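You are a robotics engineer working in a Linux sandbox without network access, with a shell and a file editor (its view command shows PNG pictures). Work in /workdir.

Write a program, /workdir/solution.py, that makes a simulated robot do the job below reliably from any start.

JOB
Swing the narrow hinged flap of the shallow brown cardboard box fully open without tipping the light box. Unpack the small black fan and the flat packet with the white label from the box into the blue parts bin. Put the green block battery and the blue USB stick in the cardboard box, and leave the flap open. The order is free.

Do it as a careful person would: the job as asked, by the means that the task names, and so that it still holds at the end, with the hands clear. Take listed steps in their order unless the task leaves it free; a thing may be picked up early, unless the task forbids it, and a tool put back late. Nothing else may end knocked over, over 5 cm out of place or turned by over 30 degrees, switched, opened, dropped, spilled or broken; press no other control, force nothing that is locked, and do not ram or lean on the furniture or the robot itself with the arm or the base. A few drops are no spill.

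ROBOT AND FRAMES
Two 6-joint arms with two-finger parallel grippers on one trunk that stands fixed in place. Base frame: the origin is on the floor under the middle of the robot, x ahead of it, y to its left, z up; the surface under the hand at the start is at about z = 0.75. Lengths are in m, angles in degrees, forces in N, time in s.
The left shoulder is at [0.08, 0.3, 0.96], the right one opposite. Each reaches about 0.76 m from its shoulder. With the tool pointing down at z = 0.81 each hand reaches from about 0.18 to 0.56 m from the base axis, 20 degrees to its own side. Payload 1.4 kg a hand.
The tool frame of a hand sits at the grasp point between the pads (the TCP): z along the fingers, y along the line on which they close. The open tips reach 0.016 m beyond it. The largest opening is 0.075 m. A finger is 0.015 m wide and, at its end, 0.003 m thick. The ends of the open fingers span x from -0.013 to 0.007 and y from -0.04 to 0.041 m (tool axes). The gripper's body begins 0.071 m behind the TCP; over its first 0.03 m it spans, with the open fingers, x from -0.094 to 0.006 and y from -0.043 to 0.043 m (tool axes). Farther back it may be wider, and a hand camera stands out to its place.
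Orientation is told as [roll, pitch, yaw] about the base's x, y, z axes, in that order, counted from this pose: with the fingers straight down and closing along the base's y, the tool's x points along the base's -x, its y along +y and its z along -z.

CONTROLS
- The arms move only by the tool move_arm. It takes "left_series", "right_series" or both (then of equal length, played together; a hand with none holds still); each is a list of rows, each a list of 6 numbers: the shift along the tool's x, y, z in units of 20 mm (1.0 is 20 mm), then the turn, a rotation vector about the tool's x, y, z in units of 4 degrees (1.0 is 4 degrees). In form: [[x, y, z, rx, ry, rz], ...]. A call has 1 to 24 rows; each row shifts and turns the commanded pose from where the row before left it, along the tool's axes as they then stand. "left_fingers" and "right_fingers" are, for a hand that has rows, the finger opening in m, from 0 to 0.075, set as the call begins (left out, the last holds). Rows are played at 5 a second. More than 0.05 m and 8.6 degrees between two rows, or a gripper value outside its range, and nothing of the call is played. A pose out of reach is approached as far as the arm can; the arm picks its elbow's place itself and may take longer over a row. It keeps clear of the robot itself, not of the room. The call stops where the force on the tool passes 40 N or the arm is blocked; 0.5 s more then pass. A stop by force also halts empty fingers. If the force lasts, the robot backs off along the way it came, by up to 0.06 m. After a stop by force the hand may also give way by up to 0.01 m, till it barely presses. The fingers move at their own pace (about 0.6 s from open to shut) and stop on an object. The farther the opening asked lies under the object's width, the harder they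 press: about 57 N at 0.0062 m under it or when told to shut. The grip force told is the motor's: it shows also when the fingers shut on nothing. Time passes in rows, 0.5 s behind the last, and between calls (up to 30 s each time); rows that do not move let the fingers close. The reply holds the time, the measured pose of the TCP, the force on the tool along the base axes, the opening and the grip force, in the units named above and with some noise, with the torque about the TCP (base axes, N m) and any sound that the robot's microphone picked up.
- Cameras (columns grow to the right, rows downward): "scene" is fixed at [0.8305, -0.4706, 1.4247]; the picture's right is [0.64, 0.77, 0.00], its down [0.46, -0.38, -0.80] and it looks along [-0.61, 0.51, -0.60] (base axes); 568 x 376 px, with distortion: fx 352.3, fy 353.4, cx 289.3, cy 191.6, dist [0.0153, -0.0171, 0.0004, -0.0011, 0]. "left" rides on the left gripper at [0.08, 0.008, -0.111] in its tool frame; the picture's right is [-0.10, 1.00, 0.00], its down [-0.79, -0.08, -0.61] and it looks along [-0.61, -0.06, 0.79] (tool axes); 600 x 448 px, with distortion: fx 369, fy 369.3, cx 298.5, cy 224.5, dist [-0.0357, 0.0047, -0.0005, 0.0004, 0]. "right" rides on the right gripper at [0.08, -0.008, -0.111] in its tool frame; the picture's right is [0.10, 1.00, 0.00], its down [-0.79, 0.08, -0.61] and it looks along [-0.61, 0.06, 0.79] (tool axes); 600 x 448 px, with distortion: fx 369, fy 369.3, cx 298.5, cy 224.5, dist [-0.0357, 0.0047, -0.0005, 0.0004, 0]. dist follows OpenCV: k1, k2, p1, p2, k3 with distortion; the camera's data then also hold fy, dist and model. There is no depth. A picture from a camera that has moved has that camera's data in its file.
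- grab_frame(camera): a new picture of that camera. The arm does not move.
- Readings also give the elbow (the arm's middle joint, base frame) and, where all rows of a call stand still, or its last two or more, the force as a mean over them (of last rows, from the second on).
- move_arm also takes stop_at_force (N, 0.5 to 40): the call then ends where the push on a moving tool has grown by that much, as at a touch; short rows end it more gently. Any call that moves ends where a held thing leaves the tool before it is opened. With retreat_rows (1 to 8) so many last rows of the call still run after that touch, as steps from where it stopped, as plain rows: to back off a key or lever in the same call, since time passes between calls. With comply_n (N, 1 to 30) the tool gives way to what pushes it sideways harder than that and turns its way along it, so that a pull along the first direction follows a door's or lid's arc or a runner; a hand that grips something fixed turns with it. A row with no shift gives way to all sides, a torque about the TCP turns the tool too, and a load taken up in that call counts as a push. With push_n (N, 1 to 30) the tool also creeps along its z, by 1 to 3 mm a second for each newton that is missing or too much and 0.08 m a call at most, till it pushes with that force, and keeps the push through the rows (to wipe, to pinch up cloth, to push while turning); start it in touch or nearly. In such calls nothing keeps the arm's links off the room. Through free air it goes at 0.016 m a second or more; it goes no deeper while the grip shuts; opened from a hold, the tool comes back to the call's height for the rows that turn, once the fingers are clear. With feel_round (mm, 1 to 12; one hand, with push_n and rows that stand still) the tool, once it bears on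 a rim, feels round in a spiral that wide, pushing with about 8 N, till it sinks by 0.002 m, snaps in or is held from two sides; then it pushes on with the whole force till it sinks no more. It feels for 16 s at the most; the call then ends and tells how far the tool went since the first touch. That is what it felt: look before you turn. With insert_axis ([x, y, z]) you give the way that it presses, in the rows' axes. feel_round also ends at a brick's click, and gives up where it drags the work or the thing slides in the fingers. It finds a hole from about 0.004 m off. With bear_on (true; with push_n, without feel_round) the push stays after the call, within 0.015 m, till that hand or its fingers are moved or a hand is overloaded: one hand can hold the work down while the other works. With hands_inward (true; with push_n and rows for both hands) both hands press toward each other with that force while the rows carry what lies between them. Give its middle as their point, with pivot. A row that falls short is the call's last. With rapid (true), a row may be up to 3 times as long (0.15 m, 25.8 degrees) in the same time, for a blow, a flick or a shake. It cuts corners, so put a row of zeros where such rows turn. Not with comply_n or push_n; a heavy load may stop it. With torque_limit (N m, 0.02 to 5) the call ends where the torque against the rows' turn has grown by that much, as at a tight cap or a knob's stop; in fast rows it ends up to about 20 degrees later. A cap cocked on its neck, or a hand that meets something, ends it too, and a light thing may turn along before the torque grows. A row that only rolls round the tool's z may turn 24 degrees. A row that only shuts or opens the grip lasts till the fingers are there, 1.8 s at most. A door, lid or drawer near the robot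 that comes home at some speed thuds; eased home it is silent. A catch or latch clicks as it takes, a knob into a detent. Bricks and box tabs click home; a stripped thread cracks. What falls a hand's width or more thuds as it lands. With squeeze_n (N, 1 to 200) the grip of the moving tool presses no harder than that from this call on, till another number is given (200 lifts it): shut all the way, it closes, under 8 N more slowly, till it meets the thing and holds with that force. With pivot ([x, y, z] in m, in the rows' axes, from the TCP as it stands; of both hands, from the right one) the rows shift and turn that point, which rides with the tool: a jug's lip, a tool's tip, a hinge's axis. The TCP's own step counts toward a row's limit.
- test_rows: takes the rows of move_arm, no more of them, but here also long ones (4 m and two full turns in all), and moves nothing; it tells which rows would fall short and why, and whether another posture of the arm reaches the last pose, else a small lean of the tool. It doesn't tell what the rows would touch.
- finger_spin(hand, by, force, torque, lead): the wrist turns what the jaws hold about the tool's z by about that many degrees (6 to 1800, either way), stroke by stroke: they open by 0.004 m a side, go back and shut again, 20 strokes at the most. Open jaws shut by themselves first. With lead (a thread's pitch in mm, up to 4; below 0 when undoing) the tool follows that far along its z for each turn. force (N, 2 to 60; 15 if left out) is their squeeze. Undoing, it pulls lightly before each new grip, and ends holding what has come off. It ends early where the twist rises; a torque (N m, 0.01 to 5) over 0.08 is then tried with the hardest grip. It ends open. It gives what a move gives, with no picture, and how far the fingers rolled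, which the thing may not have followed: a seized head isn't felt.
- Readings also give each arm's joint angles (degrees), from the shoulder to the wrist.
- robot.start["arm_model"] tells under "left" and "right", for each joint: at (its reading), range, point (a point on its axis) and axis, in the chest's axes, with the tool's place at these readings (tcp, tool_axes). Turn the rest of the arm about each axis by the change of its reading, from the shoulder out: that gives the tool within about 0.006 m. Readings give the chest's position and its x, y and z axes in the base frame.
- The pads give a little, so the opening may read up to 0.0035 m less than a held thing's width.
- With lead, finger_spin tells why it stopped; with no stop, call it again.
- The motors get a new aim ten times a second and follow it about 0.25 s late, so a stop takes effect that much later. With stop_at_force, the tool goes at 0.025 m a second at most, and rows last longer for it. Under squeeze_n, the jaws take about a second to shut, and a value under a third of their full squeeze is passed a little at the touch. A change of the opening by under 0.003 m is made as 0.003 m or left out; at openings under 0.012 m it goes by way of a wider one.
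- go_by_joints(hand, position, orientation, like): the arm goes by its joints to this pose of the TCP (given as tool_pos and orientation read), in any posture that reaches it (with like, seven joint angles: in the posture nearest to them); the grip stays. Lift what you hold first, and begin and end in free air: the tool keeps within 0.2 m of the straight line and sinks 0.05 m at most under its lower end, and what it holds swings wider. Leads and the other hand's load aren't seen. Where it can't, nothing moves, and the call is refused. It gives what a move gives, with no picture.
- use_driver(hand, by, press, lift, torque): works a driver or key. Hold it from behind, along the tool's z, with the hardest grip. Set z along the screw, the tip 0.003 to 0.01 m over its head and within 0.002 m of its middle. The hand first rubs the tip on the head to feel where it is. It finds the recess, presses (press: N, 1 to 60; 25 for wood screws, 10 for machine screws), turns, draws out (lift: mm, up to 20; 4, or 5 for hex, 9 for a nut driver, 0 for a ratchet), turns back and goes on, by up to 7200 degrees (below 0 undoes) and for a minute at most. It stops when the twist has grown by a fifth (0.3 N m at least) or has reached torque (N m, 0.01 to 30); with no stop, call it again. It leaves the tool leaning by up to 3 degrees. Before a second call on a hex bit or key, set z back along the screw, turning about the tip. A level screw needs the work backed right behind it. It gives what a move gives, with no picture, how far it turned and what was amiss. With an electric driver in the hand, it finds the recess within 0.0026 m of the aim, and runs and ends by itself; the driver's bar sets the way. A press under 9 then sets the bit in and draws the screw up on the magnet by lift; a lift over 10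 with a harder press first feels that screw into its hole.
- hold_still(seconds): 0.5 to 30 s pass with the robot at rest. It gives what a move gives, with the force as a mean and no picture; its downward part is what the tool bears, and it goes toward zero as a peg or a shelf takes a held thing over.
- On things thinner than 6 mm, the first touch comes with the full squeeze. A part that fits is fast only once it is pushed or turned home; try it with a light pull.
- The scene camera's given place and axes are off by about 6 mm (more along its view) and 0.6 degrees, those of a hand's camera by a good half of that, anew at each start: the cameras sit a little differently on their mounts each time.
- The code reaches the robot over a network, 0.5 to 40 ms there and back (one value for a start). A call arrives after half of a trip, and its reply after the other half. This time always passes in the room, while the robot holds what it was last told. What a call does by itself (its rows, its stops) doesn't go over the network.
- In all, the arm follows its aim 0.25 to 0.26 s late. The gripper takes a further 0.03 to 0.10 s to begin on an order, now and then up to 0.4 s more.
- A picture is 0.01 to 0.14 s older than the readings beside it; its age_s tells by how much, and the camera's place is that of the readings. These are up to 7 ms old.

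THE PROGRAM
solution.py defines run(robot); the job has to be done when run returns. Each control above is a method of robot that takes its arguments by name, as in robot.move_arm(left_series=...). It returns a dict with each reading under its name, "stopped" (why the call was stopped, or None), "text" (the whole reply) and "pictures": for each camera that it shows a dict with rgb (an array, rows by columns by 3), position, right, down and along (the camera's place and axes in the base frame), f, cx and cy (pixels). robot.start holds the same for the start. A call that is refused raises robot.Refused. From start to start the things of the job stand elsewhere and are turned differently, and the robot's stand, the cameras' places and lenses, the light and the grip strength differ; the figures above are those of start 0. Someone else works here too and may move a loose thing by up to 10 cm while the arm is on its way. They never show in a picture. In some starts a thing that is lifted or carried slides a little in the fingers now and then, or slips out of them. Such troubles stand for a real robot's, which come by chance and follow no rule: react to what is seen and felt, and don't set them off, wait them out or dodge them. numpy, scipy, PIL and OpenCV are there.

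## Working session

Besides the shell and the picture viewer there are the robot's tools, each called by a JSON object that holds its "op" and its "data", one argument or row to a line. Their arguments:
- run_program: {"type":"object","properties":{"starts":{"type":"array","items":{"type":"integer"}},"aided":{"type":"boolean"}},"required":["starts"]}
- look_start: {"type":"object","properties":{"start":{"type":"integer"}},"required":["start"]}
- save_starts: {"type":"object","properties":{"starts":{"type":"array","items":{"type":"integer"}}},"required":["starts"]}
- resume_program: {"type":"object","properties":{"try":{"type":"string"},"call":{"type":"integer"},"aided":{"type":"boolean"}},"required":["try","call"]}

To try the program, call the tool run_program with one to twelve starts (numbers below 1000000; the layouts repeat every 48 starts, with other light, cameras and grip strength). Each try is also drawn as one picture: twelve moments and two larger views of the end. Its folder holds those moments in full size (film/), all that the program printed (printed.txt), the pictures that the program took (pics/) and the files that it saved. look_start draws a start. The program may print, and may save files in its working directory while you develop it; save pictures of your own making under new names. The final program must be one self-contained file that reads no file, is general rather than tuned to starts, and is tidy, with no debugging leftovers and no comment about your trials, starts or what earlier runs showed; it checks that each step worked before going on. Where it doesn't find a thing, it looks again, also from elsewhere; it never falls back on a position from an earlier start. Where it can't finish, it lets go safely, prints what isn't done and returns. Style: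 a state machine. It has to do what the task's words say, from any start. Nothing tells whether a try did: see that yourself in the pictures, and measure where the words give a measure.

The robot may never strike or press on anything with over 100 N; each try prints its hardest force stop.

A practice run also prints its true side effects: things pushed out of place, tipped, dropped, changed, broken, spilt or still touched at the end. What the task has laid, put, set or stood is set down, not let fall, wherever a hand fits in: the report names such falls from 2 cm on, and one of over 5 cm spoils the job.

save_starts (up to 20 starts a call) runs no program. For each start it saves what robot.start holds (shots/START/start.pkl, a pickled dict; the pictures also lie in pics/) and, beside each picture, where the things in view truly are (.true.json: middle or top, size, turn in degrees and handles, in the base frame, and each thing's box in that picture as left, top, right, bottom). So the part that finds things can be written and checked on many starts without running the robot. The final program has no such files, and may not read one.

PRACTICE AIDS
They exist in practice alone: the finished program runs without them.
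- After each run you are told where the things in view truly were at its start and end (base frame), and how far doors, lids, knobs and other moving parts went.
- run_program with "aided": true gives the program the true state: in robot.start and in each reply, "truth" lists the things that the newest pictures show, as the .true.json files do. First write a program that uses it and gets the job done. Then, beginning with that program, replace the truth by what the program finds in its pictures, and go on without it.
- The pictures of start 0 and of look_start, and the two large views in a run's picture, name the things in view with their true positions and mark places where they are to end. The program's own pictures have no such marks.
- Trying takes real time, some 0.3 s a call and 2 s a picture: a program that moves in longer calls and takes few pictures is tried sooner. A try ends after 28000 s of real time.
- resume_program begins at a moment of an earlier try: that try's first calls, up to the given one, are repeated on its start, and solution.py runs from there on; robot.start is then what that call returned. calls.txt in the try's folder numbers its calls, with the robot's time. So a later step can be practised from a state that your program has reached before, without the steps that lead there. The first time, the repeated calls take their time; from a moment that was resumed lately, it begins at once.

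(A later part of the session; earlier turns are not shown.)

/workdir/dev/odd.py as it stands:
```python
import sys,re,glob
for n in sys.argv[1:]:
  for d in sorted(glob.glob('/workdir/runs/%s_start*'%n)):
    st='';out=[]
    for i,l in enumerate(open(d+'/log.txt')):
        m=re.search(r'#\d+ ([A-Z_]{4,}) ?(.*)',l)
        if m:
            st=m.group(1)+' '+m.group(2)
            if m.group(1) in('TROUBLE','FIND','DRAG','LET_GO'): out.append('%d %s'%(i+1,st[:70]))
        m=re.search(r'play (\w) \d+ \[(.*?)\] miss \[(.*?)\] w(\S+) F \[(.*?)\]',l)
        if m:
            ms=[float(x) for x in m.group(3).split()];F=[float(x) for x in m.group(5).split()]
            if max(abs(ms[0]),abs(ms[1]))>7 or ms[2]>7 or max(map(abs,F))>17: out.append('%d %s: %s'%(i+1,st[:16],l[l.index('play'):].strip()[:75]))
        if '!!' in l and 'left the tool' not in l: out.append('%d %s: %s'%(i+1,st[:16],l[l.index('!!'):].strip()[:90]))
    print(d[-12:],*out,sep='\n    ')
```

{"op": "run_program", "data": {
  "starts": [228,229,230,231,232,233,234,235]
}}

```text
start 228: the program ran to its end; ended at 599 s after 224 calls; force stops 0; side effects: none; picture: runs/036_start228/film.png
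truly, at the start (base frame, m): mailer flap middle [0.48, -0.233, 0.784], turned to 190.0 degrees (shut 190.0, open 0.0); spare case fan middle [0.456, -0.217, 0.766], turned -88.0 degrees; blue parts bin middle [0.396, 0.263, 0.812], turned -178.0 degrees; screw packet middle [0.465, -0.155, 0.76], turned 0.0 degrees; block battery middle [0.328, 0.019, 0.774], turned 138.0 degrees; open mailer box top [0.465, -0.175, 0.754], turned -90.0 degrees; usb stick middle [0.46, 0.032, 0.754], turned -9.0 degrees; open desktop computer middle [0.407, -0.448, 0.919], turned -161.0 degrees; usb plug middle [0.494, -0.333, 0.754], turned -155.0 degrees; cross screwdriver middle [0.535, 0.245, 0.765], turned -86.0 degrees; open mailer box middle [0.465, -0.175, 0.765], turned -88.0 degrees; usb lead middle [0.58, -0.188, 0.768]; hard drive middle [0.592, 0.405, 0.76], turned -89.0 degrees; grey network lead middle [0.618, -0.246, 0.755]; keyboard and mouse receiver middle [0.581, -0.411, 1.039], turned -161.0 degrees; grey network lead middle [0.641, -0.258, 0.756]
truly, at the end (base frame, m): mailer flap middle [0.481, -0.273, 0.77], turned to 0.2 degrees (shut 190.0, open 0.0); spare case fan middle [0.39, 0.32, 0.766], turned 93.0 degrees; blue parts bin middle [0.396, 0.263, 0.812], turned -178.0 degrees; screw packet middle [0.394, 0.181, 0.76], turned -90.0 degrees; block battery middle [0.459, -0.177, 0.778], turned 1.0 degrees; open mailer box top [0.464, -0.175, 0.754], turned -90.0 degrees; usb stick middle [0.402, -0.194, 0.758], turned -87.0 degrees; open desktop computer middle [0.407, -0.448, 0.919], turned -161.0 degrees; open mailer box middle [0.464, -0.175, 0.765], turned -88.0 degrees; usb plug middle [0.464, -0.362, 0.757], turned -178.0 degrees; keyboard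 and mouse receiver middle [0.581, -0.411, 1.039], turned -161.0 degrees; usb lead middle [0.575, -0.236, 0.762]; grey network lead middle [0.618, -0.246, 0.755]; cross screwdriver middle [0.535, 0.245, 0.765], turned -86.0 degrees; hard drive middle [0.592, 0.405, 0.76], turned -89.0 degrees; grey network lead middle [0.641, -0.258, 0.756]
truly, parts that move: mailer flap turns from 190 (shut) to 0 (open) degrees: 190 at the start, -0 to 190 on the way, 0.2 at the end; dock erase button slides from 0 (shut) to 2 (open) mm: -0 at the start, -0 to -0 on the way, -0 at the end; dock clone button slides from 0 (shut) to 2 (open) mm: -0 at the start, -0 to -0 on the way, -0 at the end; dock test button slides from 0 (shut) to 2 (open) mm: -0 at the start, -0 to -0 on the way, -0 at the end
done

start 229: the program ran to its end; ended at 545 s after 202 calls; force stops 0; side effects: none; picture: runs/036_start229/film.png
truly, at the start (base frame, m): mailer flap middle [0.58, -0.183, 0.784], turned to 190.0 degrees (shut 190.0, open 0.0); spare case fan middle [0.556, -0.167, 0.766], turned -88.0 degrees; blue parts bin middle [0.456, 0.313, 0.812], turned 112.0 degrees; screw packet middle [0.565, -0.105, 0.76], turned 0.0 degrees; block battery middle [0.467, 0.012, 0.774], turned -40.0 degrees; open mailer box top [0.565, -0.125, 0.754], turned -90.0 degrees; usb stick middle [0.485, 0.072, 0.754], turned -48.0 degrees; open desktop computer middle [0.507, -0.398, 0.919], turned -161.0 degrees; hard drive middle [0.37, -0.408, 1.009], turned -161.0 degrees; memory module middle [0.468, -0.432, 1.001], turned -161.0 degrees; usb plug middle [0.594, -0.283, 0.754], turned -155.0 degrees; cross screwdriver middle [0.635, 0.295, 0.765], turned -86.0 degrees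; open mailer box middle [0.565, -0.125, 0.765], turned -88.0 degrees; usb lead middle [0.68, -0.138, 0.768]; hard drive middle [0.692, 0.455, 0.76], turned -89.0 degrees; memory module middle [0.64, 0.081, 0.752], turned 2.0 degrees
truly, at the end (base frame, m): mailer flap middle [0.585, -0.224, 0.771], turned to 1.7 degrees (shut 190.0, open 0.0); spare case fan middle [0.395, 0.29, 0.766], turned 112.0 degrees; blue parts bin middle [0.456, 0.313, 0.812], turned 112.0 degrees; screw packet middle [0.449, 0.314, 0.76], turned 21.0 degrees; block battery middle [0.506, -0.129, 0.778], turned -88.0 degrees; open mailer box top [0.567, -0.126, 0.754], turned -90.0 degrees; usb stick middle [0.568, -0.134, 0.758], turned -88.0 degrees; hard drive middle [0.37, -0.408, 1.009], turned -161.0 degrees; disc tray middle [0.354, -0.411, 0.844], slid to 0.0 (shut 0.0, open 0.09); memory module middle [0.468, -0.432, 1.001], turned -161.0 degrees; open desktop computer middle [0.507, -0.398, 0.919], turned -161.0 degrees; usb plug middle [0.565, -0.311, 0.757], turned -179.0 degrees; open mailer box middle [0.567, -0.126, 0.765], turned -88.0 degrees; usb lead middle [0.677, -0.187, 0.762]; cross screwdriver middle [0.635, 0.295, 0.765], turned -86.0 degrees
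truly, parts that move: mailer flap turns from 190 (shut) to 0 (open) degrees: 190 at the start, -0 to 190 on the way, 1.7 at the end; dock erase button slides from 0 (shut) to 2 (open) mm: -0 at the start, -0 to -0 on the way, -0 at the end; dock test button slides from 0 (shut) to 2 (open) mm: -0 at the start, -0 to -0 on the way, -0 at the end; dock clone button slides from 0 (shut) to 2 (open) mm: -0 at the start, -0 to -0 on the way, -0 at the end; disc tray slides from 0 (shut) to 90 (open) mm: 0 at the start, 0 to 0 on the way, 0 at the end
done

start 230: the program ran to its end; ended at 620 s after 218 calls; force stops 0; side effects: none; picture: runs/036_start230/film.png
truly, at the start (base frame, m): mailer flap middle [0.58, -0.183, 0.784], turned to 190.0 degrees (shut 190.0, open 0.0); spare case fan middle [0.556, -0.167, 0.766], turned -88.0 degrees; blue parts bin middle [0.484, 0.346, 0.812], turned 7.0 degrees; screw packet middle [0.565, -0.105, 0.76], turned 0.0 degrees; block battery middle [0.441, 0.047, 0.774], turned -43.0 degrees; open mailer box top [0.565, -0.125, 0.754], turned -90.0 degrees; usb stick middle [0.534, 0.144, 0.754], turned -101.0 degrees; open desktop computer middle [0.507, -0.398, 0.919], turned -161.0 degrees; hard drive middle [0.37, -0.408, 1.009], turned -161.0 degrees; memory module middle [0.468, -0.432, 1.001], turned -161.0 degrees; usb plug middle [0.594, -0.283, 0.754], turned -155.0 degrees; open mailer box middle [0.565, -0.125, 0.765], turned -88.0 degrees; usb lead middle [0.68, -0.138, 0.768]; cross screwdriver middle [0.635, 0.295, 0.765], turned -86.0 degrees; grey network lead middle [0.718, -0.196, 0.755]; video lead middle [0.672, -0.533, 0.794]
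truly, at the end (base frame, m): mailer flap middle [0.587, -0.224, 0.771], turned to 2.2 degrees (shut 190.0, open 0.0); spare case fan middle [0.492, 0.285, 0.766], turned 96.0 degrees; blue parts bin middle [0.484, 0.346, 0.812], turned 7.0 degrees; screw packet middle [0.48, 0.392, 0.76], turned 96.0 degrees; block battery middle [0.509, -0.126, 0.778], turned 92.0 degrees; open mailer box top [0.57, -0.126, 0.754], turned -90.0 degrees; usb stick middle [0.56, -0.104, 0.758], turned 122.0 degrees; hard drive middle [0.37, -0.408, 1.009], turned -161.0 degrees; disc tray middle [0.354, -0.411, 0.844], slid to 0.0 (shut 0.0, open 0.09); disc eject button middle [0.304, -0.429, 0.855], slid to -0.0 (shut 0.0, open 0.002); memory module middle [0.468, -0.432, 1.001], turned -161.0 degrees; open desktop computer middle [0.507, -0.398, 0.919], turned -161.0 degrees; usb plug middle [0.564, -0.309, 0.758], turned -180.0 degrees; open mailer box middle [0.57, -0.126, 0.765], turned -88.0 degrees; cross screwdriver middle [0.635, 0.295, 0.765], turned -86.0 degrees; usb lead middle [0.679, -0.187, 0.762]
truly, parts that move: mailer flap turns from 190 (shut) to 0 (open) degrees: 190 at the start, -0 to 190 on the way, 2.2 at the end; dock test button slides from 0 (shut) to 2 (open) mm: -0 at the start, -0 to -0 on the way, -0 at the end; dock clone button slides from 0 (shut) to 2 (open) mm: -0 at the start, -0 to -0 on the way, -0 at the end; dock erase button slides from 0 (shut) to 2 (open) mm: -0 at the start, -0 to -0 on the way, -0 at the end; disc tray slides from 0 (shut) to 90 (open) mm: 0 at the start, 0 to 0 on the way, 0 at the end; disc eject button slides from 0 (shut) to 2 (open) mm: -0 at the start, -0 to -0 on the way, -0 at the end
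done

start 231: the program ran to its end; ended at 546 s after 207 calls; force stops 0; side effects: none; picture: runs/036_start231/film.png
truly, at the start (base frame, m): mailer flap middle [0.53, -0.233, 0.784], turned to 190.0 degrees (shut 190.0, open 0.0); spare case fan middle [0.506, -0.217, 0.766], turned -88.0 degrees; blue parts bin middle [0.439, 0.205, 0.812], turned -6.0 degrees; screw packet middle [0.515, -0.155, 0.76], turned 0.0 degrees; block battery middle [0.496, 0.003, 0.774], turned -22.0 degrees; open mailer box top [0.515, -0.175, 0.754], turned -90.0 degrees; usb stick middle [0.435, 0.01, 0.754], turned 134.0 degrees; open desktop computer middle [0.457, -0.448, 0.919], turned -161.0 degrees; usb plug middle [0.544, -0.333, 0.754], turned -155.0 degrees; open mailer box middle [0.515, -0.175, 0.765], turned -88.0 degrees; cross screwdriver middle [0.585, 0.245, 0.765], turned -86.0 degrees; usb lead middle [0.63, -0.188, 0.768]; hard drive middle [0.642, 0.405, 0.76], turned -89.0 degrees; ctrl key middle [0.369, -0.571, 0.767], slid to -0.0 (shut 0.0, open 0.003); keyboard and mouse receiver middle [0.631, -0.411, 1.039], turned -161.0 degrees; grey network lead middle [0.668, -0.246, 0.755]
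truly, at the end (base frame, m): mailer flap middle [0.531, -0.273, 0.77], turned to 0.4 degrees (shut 190.0, open 0.0); spare case fan middle [0.448, 0.265, 0.766], turned -97.0 degrees; blue parts bin middle [0.439, 0.205, 0.812], turned -6.0 degrees; screw packet middle [0.435, 0.161, 0.76], turned 83.0 degrees; block battery middle [0.514, -0.176, 0.778], turned -26.0 degrees; open mailer box top [0.514, -0.175, 0.754], turned -90.0 degrees; usb stick middle [0.453, -0.185, 0.758], turned -89.0 degrees; open desktop computer middle [0.457, -0.448, 0.919], turned -161.0 degrees; open mailer box middle [0.514, -0.175, 0.765], turned -88.0 degrees; usb plug middle [0.513, -0.36, 0.758], turned 180.0 degrees; keyboard and mouse receiver middle [0.631, -0.411, 1.039], turned -161.0 degrees; usb lead middle [0.624, -0.236, 0.762]; ctrl key middle [0.369, -0.571, 0.767], slid to -0.0 (shut 0.0, open 0.003); shift key middle [0.387, -0.583, 0.768], slid to -0.0 (shut 0.0, open 0.003); cross screwdriver middle [0.585, 0.245, 0.765], turned -86.0 degrees; grey network lead middle [0.668, -0.246, 0.755]
truly, parts that move: mailer flap turns from 190 (shut) to 0 (open) degrees: 190 at the start, -0 to 190 on the way, 0.4 at the end; ctrl key slides from 0 (shut) to 3 (open) mm: -0 at the start, -0 to -0 on the way, -0 at the end; shift key slides from 0 (shut) to 3 (open) mm: -0 at the start, -0 to -0 on the way, -0 at the end; dock erase button slides from 0 (shut) to 2 (open) mm: -0 at the start, -0 to -0 on the way, -0 at the end; dock test button slides from 0 (shut) to 2 (open) mm: -0 at the start, -0 to -0 on the way, -0 at the end; dock clone button slides from 0 (shut) to 2 (open) mm: -0 at the start, -0 to -0 on the way, -0 at the end
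done

start 232: the program ran to its end; ended at 523 s after 200 calls; force stops 0; side effects: none; picture: runs/036_start232/film.png
truly, at the start (base frame, m): mailer flap middle [0.53, -0.233, 0.784], turned to 190.0 degrees (shut 190.0, open 0.0); spare case fan middle [0.506, -0.217, 0.766], turned -88.0 degrees; blue parts bin middle [0.409, 0.312, 0.812], turned -87.0 degrees; screw packet middle [0.515, -0.155, 0.76], turned 0.0 degrees; block battery middle [0.392, 0.018, 0.774], turned 131.0 degrees; open mailer box top [0.515, -0.175, 0.754], turned -90.0 degrees; usb stick middle [0.466, 0.112, 0.754], turned 60.0 degrees; open desktop computer middle [0.457, -0.448, 0.919], turned -161.0 degrees; usb plug middle [0.544, -0.333, 0.754], turned -155.0 degrees; open mailer box middle [0.515, -0.175, 0.765], turned -88.0 degrees; cross screwdriver middle [0.585, 0.245, 0.765], turned -86.0 degrees; usb lead middle [0.63, -0.188, 0.768]; hard drive middle [0.642, 0.405, 0.76], turned -89.0 degrees; grey network lead middle [0.668, -0.246, 0.755]; grey network lead middle [0.691, -0.258, 0.756]; dock clone button middle [0.709, 0.315, 0.777], slid to -0.0 (shut 0.0, open 0.002)
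truly, at the end (base frame, m): mailer flap middle [0.534, -0.274, 0.77], turned to 0.8 degrees (shut 190.0, open 0.0); spare case fan middle [0.348, 0.309, 0.766], turned -87.0 degrees; blue parts bin middle [0.409, 0.312, 0.812], turned -87.0 degrees; screw packet middle [0.411, 0.313, 0.76], turned -176.0 degrees; block battery middle [0.56, -0.18, 0.778], turned 121.0 degrees; open mailer box top [0.517, -0.176, 0.754], turned -90.0 degrees; usb stick middle [0.485, -0.177, 0.758], turned 90.0 degrees; open desktop computer middle [0.457, -0.448, 0.919], turned -161.0 degrees; open mailer box middle [0.517, -0.176, 0.765], turned -88.0 degrees; usb plug middle [0.513, -0.361, 0.757], turned -180.0 degrees; usb lead middle [0.626, -0.238, 0.762]; cross screwdriver middle [0.585, 0.245, 0.765], turned -86.0 degrees; hard drive middle [0.642, 0.405, 0.76], turned -89.0 degrees; grey network lead middle [0.668, -0.246, 0.755]; hard drive middle [0.643, 0.534, 0.76], turned -91.0 degrees; grey network lead middle [0.691, -0.258, 0.756]
truly, parts that move: mailer flap turns from 190 (shut) to 0 (open) degrees: 190 at the start, -0 to 190 on the way, 0.8 at the end; dock clone button slides from 0 (shut) to 2 (open) mm: -0 at the start, -0 to -0 on the way, -0 at the end; dock erase button slides from 0 (shut) to 2 (open) mm: -0 at the start, -0 to -0 on the way, -0 at the end; dock test button slides from 0 (shut) to 2 (open) mm: -0 at the start, -0 to -0 on the way, -0 at the end
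done

start 233: the program ran to its end; ended at 543 s after 201 calls; force stops 0; side effects: none; picture: runs/036_start233/film.png
truly, at the start (base frame, m): mailer flap middle [0.48, -0.183, 0.784], turned to 190.0 degrees (shut 190.0, open 0.0); spare case fan middle [0.456, -0.167, 0.766], turned -88.0 degrees; blue parts bin middle [0.329, 0.238, 0.812], turned -11.0 degrees; screw packet middle [0.465, -0.105, 0.76], turned 0.0 degrees; block battery middle [0.282, 0.07, 0.774], turned -171.0 degrees; open mailer box top [0.465, -0.125, 0.754], turned -90.0 degrees; usb stick middle [0.356, 0.054, 0.754], turned 29.0 degrees; disc tray middle [0.254, -0.411, 0.844], slid to 0.0 (shut 0.0, open 0.09); open desktop computer middle [0.407, -0.398, 0.919], turned -161.0 degrees; usb plug middle [0.494, -0.283, 0.754], turned -155.0 degrees; cross screwdriver middle [0.535, 0.295, 0.765], turned -86.0 degrees; open mailer box middle [0.465, -0.125, 0.765], turned -88.0 degrees; usb lead middle [0.58, -0.138, 0.768]; hard drive middle [0.592, 0.455, 0.76], turned -89.0 degrees; memory module middle [0.54, 0.081, 0.752], turned 2.0 degrees; grey network lead middle [0.618, -0.196, 0.755]
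truly, at the end (base frame, m): mailer flap middle [0.482, -0.223, 0.77], turned to 0.3 degrees (shut 190.0, open 0.0); spare case fan middle [0.363, 0.228, 0.766], turned -11.0 degrees; blue parts bin middle [0.373, 0.288, 0.812], turned -10.0 degrees; screw packet middle [0.381, 0.332, 0.76], turned 80.0 degrees; block battery middle [0.51, -0.126, 0.778], turned -59.0 degrees; open mailer box top [0.466, -0.125, 0.754], turned -90.0 degrees; usb stick middle [0.419, -0.132, 0.758], turned -89.0 degrees; open desktop computer middle [0.407, -0.398, 0.919], turned -161.0 degrees; disc tray middle [0.254, -0.411, 0.844], slid to 0.0 (shut 0.0, open 0.09); usb plug middle [0.464, -0.311, 0.758], turned -178.0 degrees; open mailer box middle [0.466, -0.125, 0.765], turned -88.0 degrees; usb lead middle [0.575, -0.187, 0.762]; cross screwdriver middle [0.535, 0.295, 0.765], turned -86.0 degrees; hard drive middle [0.592, 0.455, 0.76], turned -89.0 degrees; grey network lead middle [0.618, -0.196, 0.755]; grey network lead middle [0.641, -0.208, 0.756]
truly, parts that move: mailer flap turns from 190 (shut) to 0 (open) degrees: 190 at the start, -0 to 190 on the way, 0.3 at the end; disc tray slides from 0 (shut) to 90 (open) mm: 0 at the start, 0 to 0 on the way, 0 at the end; dock clone button slides from 0 (shut) to 2 (open) mm: -0 at the start, -0 to -0 on the way, -0 at the end; dock test button slides from 0 (shut) to 2 (open) mm: -0 at the start, -0 to -0 on the way, -0 at the end; dock erase button slides from 0 (shut) to 2 (open) mm: -0 at the start, -0 to -0 on the way, -0 at the end
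done

start 234: the program ran to its end; ended at 568 s after 202 calls; force stops 0; side effects: none; picture: runs/036_start234/film.png
truly, at the start (base frame, m): mailer flap middle [0.48, -0.183, 0.784], turned to 190.0 degrees (shut 190.0, open 0.0); spare case fan middle [0.456, -0.167, 0.766], turned -88.0 degrees; blue parts bin middle [0.364, 0.273, 0.812], turned 3.0 degrees; screw packet middle [0.465, -0.105, 0.76], turned 0.0 degrees; block battery middle [0.397, 0.029, 0.774], turned -121.0 degrees; open mailer box top [0.465, -0.125, 0.754], turned -90.0 degrees; usb stick middle [0.33, 0.074, 0.754], turned 164.0 degrees; open desktop computer middle [0.407, -0.398, 0.919], turned -161.0 degrees; cross screwdriver middle [0.535, 0.295, 0.765], turned -86.0 degrees; usb plug middle [0.494, -0.283, 0.754], turned -155.0 degrees; ctrl key middle [0.319, -0.521, 0.767], slid to -0.0 (shut 0.0, open 0.003); shift key middle [0.337, -0.533, 0.768], slid to -0.0 (shut 0.0, open 0.003); caps key middle [0.356, -0.53, 0.769], slid to -0.0 (shut 0.0, open 0.003); tab key middle [0.375, -0.529, 0.77], slid to -0.0 (shut 0.0, open 0.003); open mailer box middle [0.465, -0.125, 0.765], turned -88.0 degrees; fn key middle [0.317, -0.545, 0.767], slid to -0.0 (shut 0.0, open 0.003)
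truly, at the end (base frame, m): mailer flap middle [0.485, -0.223, 0.771], turned to 1.7 degrees (shut 190.0, open 0.0); spare case fan middle [0.315, 0.199, 0.766], turned -178.0 degrees; blue parts bin middle [0.332, 0.226, 0.812], turned 4.0 degrees; screw packet middle [0.328, 0.286, 0.76], turned 94.0 degrees; block battery middle [0.495, -0.128, 0.778], turned -117.0 degrees; open mailer box top [0.469, -0.125, 0.754], turned -90.0 degrees; usb stick middle [0.423, -0.149, 0.758], turned -88.0 degrees; open desktop computer middle [0.407, -0.398, 0.919], turned -161.0 degrees; disc tray middle [0.254, -0.411, 0.844], slid to 0.0 (shut 0.0, open 0.09); usb plug middle [0.464, -0.311, 0.757], turned -178.0 degrees; open mailer box middle [0.469, -0.125, 0.765], turned -88.0 degrees; keyboard and mouse receiver middle [0.581, -0.361, 1.039], turned -161.0 degrees; ctrl key middle [0.319, -0.521, 0.767], slid to -0.0 (shut 0.0, open 0.003); caps key middle [0.356, -0.53, 0.769], slid to -0.0 (shut 0.0, open 0.003); shift key middle [0.337, -0.533, 0.768], slid to -0.0 (shut 0.0, open 0.003); tab key middle [0.375, -0.529, 0.77], slid to -0.0 (shut 0.0, open 0.003)
truly, parts that move: mailer flap turns from 190 (shut) to 0 (open) degrees: 190 at the start, -0 to 190 on the way, 1.7 at the end; ctrl key slides from 0 (shut) to 3 (open) mm: -0 at the start, -0 to -0 on the way, -0 at the end; shift key slides from 0 (shut) to 3 (open) mm: -0 at the start, -0 to -0 on the way, -0 at the end; caps key slides from 0 (shut) to 3 (open) mm: -0 at the start, -0 to -0 on the way, -0 at the end; tab key slides from 0 (shut) to 3 (open) mm: -0 at the start, -0 to -0 on the way, -0 at the end; fn key slides from 0 (shut) to 3 (open) mm: -0 at the start, -0 to -0 on the way,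 -0 at the end; letter z key slides from 0 (shut) to 3 (open) mm: -0 at the start, -0 to -0 on the way, -0 at the end; dock clone button slides from 0 (shut) to 2 (open) mm: -0 at the start, -0 to -0 on the way, -0 at the end
fan: the right hand was stopped: stopped in row 6 (right hand): the held thing left the tool; the commanded pose is now the measured one
done

start 235: the program ran to its end; ended at 561 s after 205 calls; force stops 0; side effects: none; picture: runs/036_start235/film.png
truly, at the start (base frame, m): mailer flap middle [0.53, -0.183, 0.784], turned to 190.0 degrees (shut 190.0, open 0.0); spare case fan middle [0.506, -0.167, 0.766], turned -88.0 degrees; blue parts bin middle [0.421, 0.382, 0.812], turned 4.0 degrees; screw packet middle [0.515, -0.105, 0.76], turned 0.0 degrees; block battery middle [0.393, 0.076, 0.774], turned -51.0 degrees; open mailer box top [0.515, -0.125, 0.754], turned -90.0 degrees; usb stick middle [0.513, 0.075, 0.754], turned 27.0 degrees; hard drive middle [0.32, -0.408, 1.009], turned -161.0 degrees; open desktop computer middle [0.457, -0.398, 0.919], turned -161.0 degrees; memory module middle [0.418, -0.432, 1.001], turned -161.0 degrees; cross screwdriver middle [0.585, 0.295, 0.765], turned -86.0 degrees; usb plug middle [0.544, -0.283, 0.754], turned -155.0 degrees; open mailer box middle [0.515, -0.125, 0.765], turned -88.0 degrees; memory module middle [0.59, 0.081, 0.752], turned 2.0 degrees; usb lead middle [0.63, -0.138, 0.768]; hard drive middle [0.72, 0.14, 0.76], turned -90.0 degrees
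truly, at the end (base frame, m): mailer flap middle [0.535, -0.227, 0.771], turned to 1.7 degrees (shut 190.0, open 0.0); spare case fan middle [0.424, 0.312, 0.766], turned 3.0 degrees; blue parts bin middle [0.421, 0.382, 0.812], turned 4.0 degrees; screw packet middle [0.418, 0.43, 0.76], turned 93.0 degrees; block battery middle [0.536, -0.128, 0.778], turned -91.0 degrees; open mailer box top [0.52, -0.129, 0.754], turned -91.0 degrees; usb stick middle [0.479, -0.122, 0.758], turned -60.0 degrees; hard drive middle [0.32, -0.408, 1.009], turned -161.0 degrees; disc tray middle [0.304, -0.411, 0.844], slid to 0.0 (shut 0.0, open 0.09); memory module middle [0.418, -0.432, 1.001], turned -161.0 degrees; open desktop computer middle [0.457, -0.398, 0.919], turned -161.0 degrees; usb plug middle [0.51, -0.311, 0.757], turned 177.0 degrees; open mailer box middle [0.52, -0.129, 0.765], turned -89.0 degrees; cross screwdriver middle [0.585, 0.295, 0.765], turned -86.0 degrees; usb lead middle [0.626, -0.191, 0.762]; hard drive middle [0.642, 0.455, 0.76], turned -89.0 degrees
truly, parts that move: mailer flap turns from 190 (shut) to 0 (open) degrees: 190 at the start, -0 to 190 on the way, 1.7 at the end; dock erase button slides from 0 (shut) to 2 (open) mm: -0 at the start, -0 to -0 on the way, -0 at the end; dock clone button slides from 0 (shut) to 2 (open) mm: -0 at the start, -0 to -0 on the way, -0 at the end; dock test button slides from 0 (shut) to 2 (open) mm: -0 at the start, -0 to -0 on the way, -0 at the end; disc tray slides from 0 (shut) to 90 (open) mm: 0 at the start, 0 to 0 on the way, 0 at the end
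done
```

```bash
cd /workdir && export OMP_NUM_THREADS=1; python dev/odd.py 036 2>&1 | cut -c1-120; grep -c CONFIRM runs/036_start*/log.txt; grep -E "see bin .* 0\.[3-9].*moved \[(-?[2-9][0-9] |-?[0-9]+ -?[2-9][0-9])" runs/036_start23[34]/log.txt | cut -c1-140
```

```text
036_start228
    245 PLAN packet: play l 8 [377 -45 816] miss [3.6 -1.6 8.0] w74.5 F [1 0 1] {'left_fingers':
    250 FIND packet packet
    310 FIND packet packet
036_start229
036_start230
036_start231
036_start232
    308 PLACE battery: play r 10 [564 -164 845] miss [1.5 0.3 11.7] w16.9 F [-1 -0 1]
036_start233
036_start234
    116 TROUBLE the right hand was stopped: stopped in row 6 (right hand): the
    120 FIND fan fan
    166 PLACE fan: play r 9 [316 200 787] miss [-1.8 0.3 10.3] w59.3 F [2 4 6]
    174 FIND fan fan
    262 PLACE packet: play l 8 [329 287 780] miss [0.3 0.7 9.1] w44.1 F [-1 -0 10]
    263 PLACE packet: play l 2 [328 287 781] miss [-0.7 1.0 10.2] w55.9 F [1 0 0] {'left_fingers'
036_start235
    72 OPEN_FLAP flap: play r 10 [565 -130 802] miss [1.8 0.1 8.6] w0.0 F [2 2 0]
    127 PLACE fan: play r 9 [360 0 776] miss [-0.4 0.1 8.5] w59.4 F [-1 -1 5]
    128 PLACE fan: play r 2 [360 1 776] miss [-0.4 0.9 8.9] w71.4 F [1 0 -1] {'right_fingers':
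    215 PLACE packet: play r 9 [363 5 778] miss [3.5 3.8 11.5] w54.0 F [-1 -0 6]
runs/036_start228/log.txt:2
runs/036_start229/log.txt:0
runs/036_start230/log.txt:2
runs/036_start231/log.txt:0
runs/036_start232/log.txt:0
runs/036_start233/log.txt:0
runs/036_start234/log.txt:0
runs/036_start235/log.txt:0
runs/036_start233/log.txt: 177/345 #64   see bin [23] 0.73 [370 289 812] yaw 79 [235 148 125]  moved [44 51]
runs/036_start234/log.txt: 194/398 #66   see bin [23] 0.63 [333 231 812] yaw 95 [235 148 125]  moved [-33 -39]
```

{"op": "run_program", "data": {
  "starts": [239,242,243,246,250,251,253,254]
}}

```text
start 239: the program ran to its end; ended at 478 s after 186 calls; force stops 0; side effects: none; picture: runs/037_start239/film.png
truly, at the start (base frame, m): mailer flap middle [0.21, -0.469, 0.784], turned to 190.0 degrees (shut 190.0, open 0.0); spare case fan middle [0.204, -0.441, 0.766], turned -133.0 degrees; blue parts bin middle [0.509, -0.024, 0.812], turned -43.0 degrees; screw packet middle [0.255, -0.403, 0.76], turned -45.0 degrees; block battery middle [0.317, -0.1, 0.774], turned -66.0 degrees; open mailer box top [0.24, -0.417, 0.754], turned -135.0 degrees; usb stick middle [0.445, -0.206, 0.754], turned -120.0 degrees; cable tie middle [0.283, -0.684, 0.752], turned -67.0 degrees; grey network lead middle [0.322, -0.686, 0.755]; monitor power cord middle [0.283, -0.805, 0.764]; grey network lead middle [0.3, -0.634, 0.757]; grey network lead middle [0.306, -0.6, 0.756]; grey network lead middle [0.298, -0.576, 0.755]; computer power cord middle [0.407, -0.687, 0.772]; usb plug middle [0.15, -0.549, 0.754], turned 160.0 degrees; video lead middle [0.028, -0.782, 0.794]
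truly, at the end (base frame, m): mailer flap middle [0.204, -0.491, 0.771], turned to 1.9 degrees (shut 190.0, open 0.0); spare case fan middle [0.467, -0.072, 0.766], turned -133.0 degrees; blue parts bin middle [0.509, -0.024, 0.812], turned -43.0 degrees; screw packet middle [0.519, 0.027, 0.76], turned -131.0 degrees; block battery middle [0.24, -0.372, 0.778], turned 125.0 degrees; open mailer box top [0.276, -0.423, 0.754], turned -146.0 degrees; usb stick middle [0.268, -0.434, 0.758], turned -24.0 degrees; open mailer box middle [0.276, -0.423, 0.765], turned -144.0 degrees; usb lead middle [0.282, -0.544, 0.761]; grey network lead middle [0.298, -0.576, 0.755]; grey network lead middle [0.306, -0.6, 0.756]; far usb plug middle [0.443, -0.468, 0.754], turned 35.0 degrees; usb plug middle [0.117, -0.548, 0.758], turned 142.0 degrees; grey network lead middle [0.3, -0.634, 0.757]; memory module middle [0.439, -0.325, 0.752], turned -43.0 degrees; open desktop computer middle [0.006, -0.569, 0.919], turned 154.0 degrees
truly, parts that move: mailer flap turns from 190 (shut) to 0 (open) degrees: 190 at the start, -0 to 190 on the way, 1.9 at the end; dock erase button slides from 0 (shut) to 2 (open) mm: -0 at the start, -0 to -0 on the way, -0 at the end; dock test button slides from 0 (shut) to 2 (open) mm: -0 at the start, -0 to -0 on the way, -0 at the end; dock clone button slides from 0 (shut) to 2 (open) mm: -0 at the start, -0 to -0 on the way, -0 at the end
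done

start 242: the program ran to its end; ended at 631 s after 239 calls; force stops 0; side effects: none; picture: runs/037_start242/film.png
truly, at the start (base frame, m): mailer flap middle [0.63, -0.233, 0.784], turned to 190.0 degrees (shut 190.0, open 0.0); spare case fan middle [0.606, -0.217, 0.766], turned -88.0 degrees; blue parts bin middle [0.488, 0.271, 0.812], turned -86.0 degrees; screw packet middle [0.615, -0.155, 0.76], turned 0.0 degrees; block battery middle [0.465, 0.032, 0.774], turned 12.0 degrees; open mailer box top [0.615, -0.175, 0.754], turned -90.0 degrees; usb stick middle [0.578, 0.039, 0.754], turned -149.0 degrees; open desktop computer middle [0.557, -0.448, 0.919], turned -161.0 degrees; open mailer box middle [0.615, -0.175, 0.765], turned -88.0 degrees; usb plug middle [0.644, -0.333, 0.754], turned -155.0 degrees; ctrl key middle [0.469, -0.571, 0.767], slid to -0.0 (shut 0.0, open 0.003); shift key middle [0.487, -0.583, 0.768], slid to -0.0 (shut 0.0, open 0.003); caps key middle [0.506, -0.58, 0.769], slid to -0.0 (shut 0.0, open 0.003); fn key middle [0.467, -0.595, 0.767], slid to -0.0 (shut 0.0, open 0.003); tab key middle [0.525, -0.579, 0.77], slid to -0.0 (shut 0.0, open 0.003); grave key middle [0.544, -0.577, 0.771], slid to -0.0 (shut 0.0, open 0.003)
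truly, at the end (base frame, m): mailer flap middle [0.637, -0.271, 0.771], turned to 2.0 degrees (shut 190.0, open 0.0); spare case fan middle [0.429, 0.268, 0.766], turned 4.0 degrees; blue parts bin middle [0.488, 0.271, 0.812], turned -85.0 degrees; screw packet middle [0.491, 0.271, 0.76], turned 94.0 degrees; block battery middle [0.558, -0.178, 0.778], turned -27.0 degrees; open mailer box top [0.619, -0.173, 0.754], turned -89.0 degrees; usb stick middle [0.613, -0.145, 0.758], turned 4.0 degrees; open desktop computer middle [0.557, -0.448, 0.919], turned -161.0 degrees; open mailer box middle [0.619, -0.173, 0.765], turned -87.0 degrees; ctrl key middle [0.469, -0.571, 0.767], slid to -0.0 (shut 0.0, open 0.003); shift key middle [0.487, -0.583, 0.768], slid to -0.0 (shut 0.0, open 0.003); fn key middle [0.467, -0.595, 0.767], slid to -0.0 (shut 0.0, open 0.003); caps key middle [0.506, -0.58, 0.769], slid to -0.0 (shut 0.0, open 0.003); tab key middle [0.525, -0.579, 0.77], slid to -0.0 (shut 0.0, open 0.003); alt key middle [0.465, -0.618, 0.767], slid to -0.0 (shut 0.0, open 0.003); grave key middle [0.544, -0.577, 0.771], slid to -0.0 (shut 0.0, open 0.003)
truly, parts that move: mailer flap turns from 190 (shut) to 0 (open) degrees: 190 at the start, -0 to 190 on the way, 2 at the end; ctrl key slides from 0 (shut) to 3 (open) mm: -0 at the start, -0 to -0 on the way, -0 at the end; shift key slides from 0 (shut) to 3 (open) mm: -0 at the start, -0 to -0 on the way, -0 at the end; caps key slides from 0 (shut) to 3 (open) mm: -0 at the start, -0 to -0 on the way, -0 at the end; fn key slides from 0 (shut) to 3 (open) mm: -0 at the start, -0 to -0 on the way, -0 at the end; tab key slides from 0 (shut) to 3 (open) mm: -0 at the start, -0 to -0 on the way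, -0 at the end; grave key slides from 0 (shut) to 3 (open) mm: -0 at the start, -0 to -0 on the way, -0 at the end; alt key slides from 0 (shut) to 3 (open) mm: -0 at the start, -0 to -0 on the way, -0 at the end
done

start 243: the program ran to its end; ended at 539 s after 208 calls; force stops 0; side effects: none; picture: runs/037_start243/film.png
truly, at the start (base frame, m): mailer flap middle [0.21, -0.469, 0.784], turned to 190.0 degrees (shut 190.0, open 0.0); spare case fan middle [0.204, -0.441, 0.766], turned -133.0 degrees; blue parts bin middle [0.528, -0.005, 0.812], turned -22.0 degrees; screw packet middle [0.255, -0.403, 0.76], turned -45.0 degrees; block battery middle [0.296, -0.154, 0.774], turned 63.0 degrees; open mailer box top [0.24, -0.417, 0.754], turned -135.0 degrees; usb stick middle [0.384, -0.285, 0.754], turned 23.0 degrees; cable tie middle [0.283, -0.684, 0.752], turned -67.0 degrees; monitor power cord middle [0.283, -0.805, 0.764]; grey network lead middle [0.322, -0.686, 0.755]; grey network lead middle [0.3, -0.634, 0.757]; keyboard and mouse receiver middle [0.156, -0.666, 1.039], turned 154.0 degrees; grey network lead middle [0.306, -0.6, 0.756]; grey network lead middle [0.298, -0.576, 0.755]; computer power cord middle [0.407, -0.687, 0.772]; video lead middle [0.028, -0.782, 0.794]
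truly, at the end (base frame, m): mailer flap middle [0.197, -0.497, 0.771], turned to 2.1 degrees (shut 190.0, open 0.0); spare case fan middle [0.502, -0.061, 0.766], turned -109.0 degrees; blue parts bin middle [0.528, -0.005, 0.812], turned -22.0 degrees; screw packet middle [0.523, 0.032, 0.76], turned 71.0 degrees; block battery middle [0.282, -0.445, 0.778], turned -51.0 degrees; open mailer box top [0.263, -0.423, 0.754], turned -141.0 degrees; usb stick middle [0.236, -0.387, 0.758], turned 41.0 degrees; open mailer box middle [0.263, -0.423, 0.765], turned -139.0 degrees; usb lead middle [0.282, -0.548, 0.761]; grey network lead middle [0.298, -0.576, 0.755]; keyboard and mouse receiver middle [0.156, -0.666, 1.039], turned 154.0 degrees; grey network lead middle [0.306, -0.6, 0.756]; usb plug middle [0.116, -0.55, 0.757], turned 141.0 degrees; far usb plug middle [0.444, -0.476, 0.754], turned 35.0 degrees; grey network lead middle [0.3, -0.634, 0.757]; open desktop computer middle [0.006, -0.569, 0.919], turned 154.0 degrees
truly, parts that move: mailer flap turns from 190 (shut) to 0 (open) degrees: 190 at the start, -0 to 190 on the way, 2.1 at the end; dock erase button slides from 0 (shut) to 2 (open) mm: -0 at the start, -0 to -0 on the way, -0 at the end; dock test button slides from 0 (shut) to 2 (open) mm: -0 at the start, -0 to -0 on the way, -0 at the end
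done

start 246: the program ran to its end; ended at 410 s after 159 calls; force stops 0; side effects: none; picture: runs/037_start246/film.png
truly, at the start (base frame, m): mailer flap middle [0.246, -0.504, 0.784], turned to 190.0 degrees (shut 190.0, open 0.0); spare case fan middle [0.24, -0.476, 0.766], turned -133.0 degrees; blue parts bin middle [0.498, -0.041, 0.812], turned -41.0 degrees; screw packet middle [0.29, -0.438, 0.76], turned -45.0 degrees; block battery middle [0.346, -0.301, 0.774], turned -34.0 degrees; open mailer box top [0.276, -0.453, 0.754], turned -135.0 degrees; usb stick middle [0.375, -0.237, 0.754], turned -51.0 degrees; open desktop computer middle [0.041, -0.605, 0.919], turned 154.0 degrees; usb plug middle [0.185, -0.585, 0.754], turned 160.0 degrees; open mailer box middle [0.276, -0.453, 0.765], turned -133.0 degrees; memory module middle [-0.01, -0.602, 1.001], turned 154.0 degrees; usb lead middle [0.348, -0.543, 0.768]; grey network lead middle [0.333, -0.611, 0.755]; grey network lead middle [0.342, -0.635, 0.756]; grey network lead middle [0.336, -0.669, 0.757]; hard drive middle [-0.062, -0.515, 1.009], turned 154.0 degrees
truly, at the end (base frame, m): mailer flap middle [0.22, -0.534, 0.77], turned to 1.4 degrees (shut 190.0, open 0.0); spare case fan middle [0.455, -0.09, 0.766], turned -131.0 degrees; blue parts bin middle [0.497, -0.042, 0.812], turned -41.0 degrees; screw packet middle [0.496, 0.001, 0.76], turned -131.0 degrees; block battery middle [0.298, -0.473, 0.778], turned 16.0 degrees; open mailer box top [0.278, -0.454, 0.754], turned -135.0 degrees; usb stick middle [0.236, -0.424, 0.758], turned -164.0 degrees; open mailer box middle [0.278, -0.454, 0.765], turned -133.0 degrees; usb lead middle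 [0.311, -0.575, 0.762]; usb plug middle [0.144, -0.584, 0.757], turned 137.0 degrees; open desktop computer middle [0.041, -0.605, 0.919], turned 154.0 degrees; grey network lead middle [0.333, -0.611, 0.755]; grey network lead middle [0.342, -0.635, 0.756]; memory module middle [-0.01, -0.602, 1.001], turned 154.0 degrees; far usb plug middle [0.478, -0.501, 0.754], turned 29.0 degrees; grey network lead middle [0.336, -0.669, 0.757]
truly, parts that move: mailer flap turns from 190 (shut) to 0 (open) degrees: 190 at the start, -0 to 190 on the way, 1.4 at the end; dock erase button slides from 0 (shut) to 2 (open) mm: -0 at the start, -0 to -0 on the way, -0 at the end; dock test button slides from 0 (shut) to 2 (open) mm: -0 at the start, -0 to -0 on the way, -0 at the end; dock clone button slides from 0 (shut) to 2 (open) mm: -0 at the start, -0 to -0 on the way, -0 at the end; top desk pedestal drawer slides from 0 (shut) to 455 (open) mm: 0 at the start, 0 to 0 on the way, 0 at the end
done

start 250: the program ran to its end; ended at 452 s after 181 calls; force stops 0; side effects: none; picture: runs/037_start250/film.png
truly, at the start (base frame, m): mailer flap middle [0.21, -0.469, 0.784], turned to 190.0 degrees (shut 190.0, open 0.0); spare case fan middle [0.204, -0.441, 0.766], turned -133.0 degrees; blue parts bin middle [0.477, -0.069, 0.812], turned -27.0 degrees; screw packet middle [0.255, -0.403, 0.76], turned -45.0 degrees; block battery middle [0.334, -0.319, 0.774], turned 65.0 degrees; open mailer box top [0.24, -0.417, 0.754], turned -135.0 degrees; usb stick middle [0.313, -0.226, 0.754], turned -121.0 degrees; cable tie middle [0.283, -0.684, 0.752], turned -67.0 degrees; monitor power cord middle [0.283, -0.805, 0.764]; grey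 network lead middle [0.322, -0.686, 0.755]; grey network lead middle [0.3, -0.634, 0.757]; grey network lead middle [0.306, -0.6, 0.756]; grey network lead middle [0.298, -0.576, 0.755]; usb plug middle [0.15, -0.549, 0.754], turned 160.0 degrees; computer power cord middle [0.407, -0.687, 0.772]; video lead middle [0.028, -0.782, 0.794]
truly, at the end (base frame, m): mailer flap middle [0.199, -0.498, 0.771], turned to 2.4 degrees (shut 190.0, open 0.0); spare case fan middle [0.448, -0.126, 0.766], turned -117.0 degrees; blue parts bin middle [0.477, -0.069, 0.812], turned -27.0 degrees; screw packet middle [0.467, -0.03, 0.76], turned -118.0 degrees; block battery middle [0.23, -0.378, 0.778], turned -51.0 degrees; open mailer box top [0.267, -0.425, 0.754], turned -143.0 degrees; usb stick middle [0.304, -0.442, 0.758], turned 99.0 degrees; open mailer box middle [0.267, -0.425, 0.765], turned -141.0 degrees; usb lead middle [0.282, -0.545, 0.761]; grey network lead middle [0.298, -0.576, 0.755]; grey network lead middle [0.306, -0.6, 0.756]; far usb plug middle [0.442, -0.468, 0.754], turned 34.0 degrees; usb plug middle [0.116, -0.548, 0.757], turned 139.0 degrees; grey network lead middle [0.3, -0.634, 0.757]; memory module middle [0.439, -0.325, 0.752], turned -43.0 degrees; open desktop computer middle [0.006, -0.569, 0.919], turned 154.0 degrees
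truly, parts that move: mailer flap turns from 190 (shut) to 0 (open) degrees: 190 at the start, -0 to 190 on the way, 2.4 at the end; dock erase button slides from 0 (shut) to 2 (open) mm: -0 at the start, -0 to -0 on the way, -0 at the end; dock test button slides from 0 (shut) to 2 (open) mm: -0 at the start, -0 to -0 on the way, -0 at the end; dock clone button slides from 0 (shut) to 2 (open) mm: -0 at the start, -0 to -0 on the way, -0 at the end
done

start 251: the program ran to its end; ended at 563 s after 219 calls; force stops 0; side effects: none; picture: runs/037_start251/film.png
truly, at the start (base frame, m): mailer flap middle [0.63, -0.133, 0.784], turned to 190.0 degrees (shut 190.0, open 0.0); spare case fan middle [0.606, -0.117, 0.766], turned -88.0 degrees; blue parts bin middle [0.502, 0.279, 0.812], turned -108.0 degrees; screw packet middle [0.615, -0.055, 0.76], turned 0.0 degrees; block battery middle [0.559, 0.06, 0.774], turned 62.0 degrees; open mailer box top [0.615, -0.075, 0.754], turned -90.0 degrees; usb stick middle [0.467, 0.079, 0.754], turned -128.0 degrees; hard drive middle [0.42, -0.358, 1.009], turned -161.0 degrees; open desktop computer middle [0.557, -0.348, 0.919], turned -161.0 degrees; usb plug middle [0.644, -0.233, 0.754], turned -155.0 degrees; open mailer box middle [0.615, -0.075, 0.765], turned -88.0 degrees; shift key middle [0.487, -0.483, 0.768], slid to -0.0 (shut 0.0, open 0.003); caps key middle [0.506, -0.48, 0.769], slid to -0.0 (shut 0.0, open 0.003); fn key middle [0.467, -0.495, 0.767], slid to -0.0 (shut 0.0, open 0.003); tab key middle [0.525, -0.479, 0.77], slid to -0.0 (shut 0.0, open 0.003); cross screwdriver middle [0.685, 0.345, 0.765], turned -86.0 degrees
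truly, at the end (base frame, m): mailer flap middle [0.634, -0.177, 0.771], turned to 1.8 degrees (shut 190.0, open 0.0); spare case fan middle [0.558, 0.297, 0.766], turned 75.0 degrees; blue parts bin middle [0.502, 0.279, 0.812], turned -108.0 degrees; screw packet middle [0.448, 0.297, 0.76], turned -17.0 degrees; block battery middle [0.612, -0.098, 0.778], turned 59.0 degrees; open mailer box top [0.616, -0.079, 0.754], turned -89.0 degrees; usb stick middle [0.557, -0.106, 0.758], turned -87.0 degrees; hard drive middle [0.42, -0.358, 1.009], turned -161.0 degrees; disc eject button middle [0.354, -0.379, 0.855], slid to -0.0 (shut 0.0, open 0.002); disc tray middle [0.404, -0.361, 0.844], slid to 0.0 (shut 0.0, open 0.09); open desktop computer middle [0.557, -0.348, 0.919], turned -161.0 degrees; fn key middle [0.467, -0.495, 0.767], slid to -0.0 (shut 0.0, open 0.003); shift key middle [0.487, -0.483, 0.768], slid to -0.0 (shut 0.0, open 0.003); caps key middle [0.506, -0.48, 0.769], slid to -0.0 (shut 0.0, open 0.003); alt key middle [0.465, -0.518, 0.767], slid to -0.0 (shut 0.0, open 0.003); tab key middle [0.525, -0.479, 0.77], slid to -0.0 (shut 0.0, open 0.003)
truly, parts that move: mailer flap turns from 190 (shut) to 0 (open) degrees: 190 at the start, -0 to 190 on the way, 1.8 at the end; shift key slides from 0 (shut) to 3 (open) mm: -0 at the start, -0 to -0 on the way, -0 at the end; caps key slides from 0 (shut) to 3 (open) mm: -0 at the start, -0 to -0 on the way, -0 at the end; fn key slides from 0 (shut) to 3 (open) mm: -0 at the start, -0 to -0 on the way, -0 at the end; tab key slides from 0 (shut) to 3 (open) mm: -0 at the start, -0 to -0 on the way, -0 at the end; grave key slides from 0 (shut) to 3 (open) mm: -0 at the start, -0 to -0 on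 the way, -0 at the end; alt key slides from 0 (shut) to 3 (open) mm: -0 at the start, -0 to -0 on the way, -0 at the end; letter z key slides from 0 (shut) to 3 (open) mm: -0 at the start, -0 to -0 on the way, -0 at the end
done

start 253: the program ran to its end; ended at 451 s after 182 calls; force stops 0; side effects: none; picture: runs/037_start253/film.png
truly, at the start (base frame, m): mailer flap middle [0.21, -0.469, 0.784], turned to 190.0 degrees (shut 190.0, open 0.0); spare case fan middle [0.204, -0.441, 0.766], turned -133.0 degrees; blue parts bin middle [0.478, -0.003, 0.812], turned -130.0 degrees; screw packet middle [0.255, -0.403, 0.76], turned -45.0 degrees; block battery middle [0.264, -0.247, 0.774], turned 77.0 degrees; open mailer box top [0.24, -0.417, 0.754], turned -135.0 degrees; usb stick middle [0.327, -0.243, 0.754], turned 49.0 degrees; cable tie middle [0.283, -0.684, 0.752], turned -67.0 degrees; monitor power cord middle [0.283, -0.805, 0.764]; grey network lead middle [0.322, -0.686, 0.755]; grey network lead middle [0.3, -0.634, 0.757]; grey network lead middle [0.306, -0.6, 0.756]; grey network lead middle [0.298, -0.576, 0.755]; video lead middle [0.028, -0.782, 0.794]; computer power cord middle [0.407, -0.687, 0.772]; usb plug middle [0.15, -0.549, 0.754], turned 160.0 degrees
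truly, at the end (base frame, m): mailer flap middle [0.192, -0.497, 0.771], turned to 2.4 degrees (shut 190.0, open 0.0); spare case fan middle [0.525, -0.041, 0.766], turned -39.0 degrees; blue parts bin middle [0.478, -0.003, 0.812], turned -130.0 degrees; screw packet middle [0.443, 0.027, 0.76], turned -132.0 degrees; block battery middle [0.285, -0.453, 0.778], turned 10.0 degrees; open mailer box top [0.257, -0.422, 0.754], turned -141.0 degrees; usb stick middle [0.23, -0.386, 0.758], turned 11.0 degrees; open mailer box middle [0.257, -0.422, 0.765], turned -139.0 degrees; usb lead middle [0.277, -0.546, 0.761]; grey network lead middle [0.298, -0.576, 0.755]; grey network lead middle [0.306, -0.6, 0.756]; usb plug middle [0.111, -0.546, 0.757], turned 138.0 degrees; far usb plug middle [0.44, -0.472, 0.754], turned 34.0 degrees; grey network lead middle [0.3, -0.634, 0.757]; open desktop computer middle [0.006, -0.569, 0.919], turned 154.0 degrees; memory module middle [0.439, -0.325, 0.752], turned -43.0 degrees
truly, parts that move: mailer flap turns from 190 (shut) to 0 (open) degrees: 190 at the start, -0 to 190 on the way, 2.4 at the end; dock erase button slides from 0 (shut) to 2 (open) mm: -0 at the start, -0 to -0 on the way, -0 at the end; dock test button slides from 0 (shut) to 2 (open) mm: -0 at the start, -0 to -0 on the way, -0 at the end; dock clone button slides from 0 (shut) to 2 (open) mm: -0 at the start, -0 to -0 on the way, -0 at the end
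done

start 254: the program ran to its end; ended at 485 s after 185 calls; force stops 0; side effects: none; picture: runs/037_start254/film.png
truly, at the start (base frame, m): mailer flap middle [0.21, -0.469, 0.784], turned to 190.0 degrees (shut 190.0, open 0.0); spare case fan middle [0.204, -0.441, 0.766], turned -133.0 degrees; blue parts bin middle [0.39, -0.099, 0.812], turned 40.0 degrees; screw packet middle [0.255, -0.403, 0.76], turned -45.0 degrees; open mailer box top [0.24, -0.417, 0.754], turned -135.0 degrees; usb stick middle [0.339, -0.304, 0.754], turned -142.0 degrees; cable tie middle [0.283, -0.684, 0.752], turned -67.0 degrees; grey network lead middle [0.322, -0.686, 0.755]; monitor power cord middle [0.283, -0.805, 0.764]; grey network lead middle [0.3, -0.634, 0.757]; keyboard and mouse receiver middle [0.156, -0.666, 1.039], turned 154.0 degrees; grey network lead middle [0.306, -0.6, 0.756]; grey network lead middle [0.298, -0.576, 0.755]; computer power cord middle [0.407, -0.687, 0.772]; usb plug middle [0.15, -0.549, 0.754], turned 160.0 degrees; video lead middle [0.028, -0.782, 0.794]
truly, at the end (base frame, m): mailer flap middle [0.204, -0.488, 0.771], turned to 2.1 degrees (shut 190.0, open 0.0); spare case fan middle [0.349, -0.049, 0.766], turned 130.0 degrees; blue parts bin middle [0.39, -0.099, 0.812], turned 40.0 degrees; screw packet middle [0.417, -0.133, 0.76], turned 131.0 degrees; block battery middle [0.275, -0.42, 0.778], turned 156.0 degrees; open mailer box top [0.277, -0.42, 0.754], turned -146.0 degrees; usb stick middle [0.294, -0.48, 0.758], turned -145.0 degrees; open mailer box middle [0.277, -0.42, 0.765], turned -144.0 degrees; usb lead middle [0.283, -0.544, 0.761]; grey network lead middle [0.298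, -0.576, 0.755]; grey network lead middle [0.306, -0.6, 0.756]; far usb plug middle [0.445, -0.47, 0.754], turned 35.0 degrees; usb plug middle [0.119, -0.552, 0.758], turned 146.0 degrees; grey network lead middle [0.3, -0.634, 0.757]; memory module middle [0.439, -0.325, 0.752], turned -43.0 degrees; open desktop computer middle [0.006, -0.569, 0.919], turned 154.0 degrees
truly, parts that move: mailer flap turns from 190 (shut) to 0 (open) degrees: 190 at the start, -0 to 190 on the way, 2.1 at the end; dock erase button slides from 0 (shut) to 2 (open) mm: -0 at the start, -0 to -0 on the way, -0 at the end; dock test button slides from 0 (shut) to 2 (open) mm: -0 at the start, -0 to -0 on the way, -0 at the end
done
```

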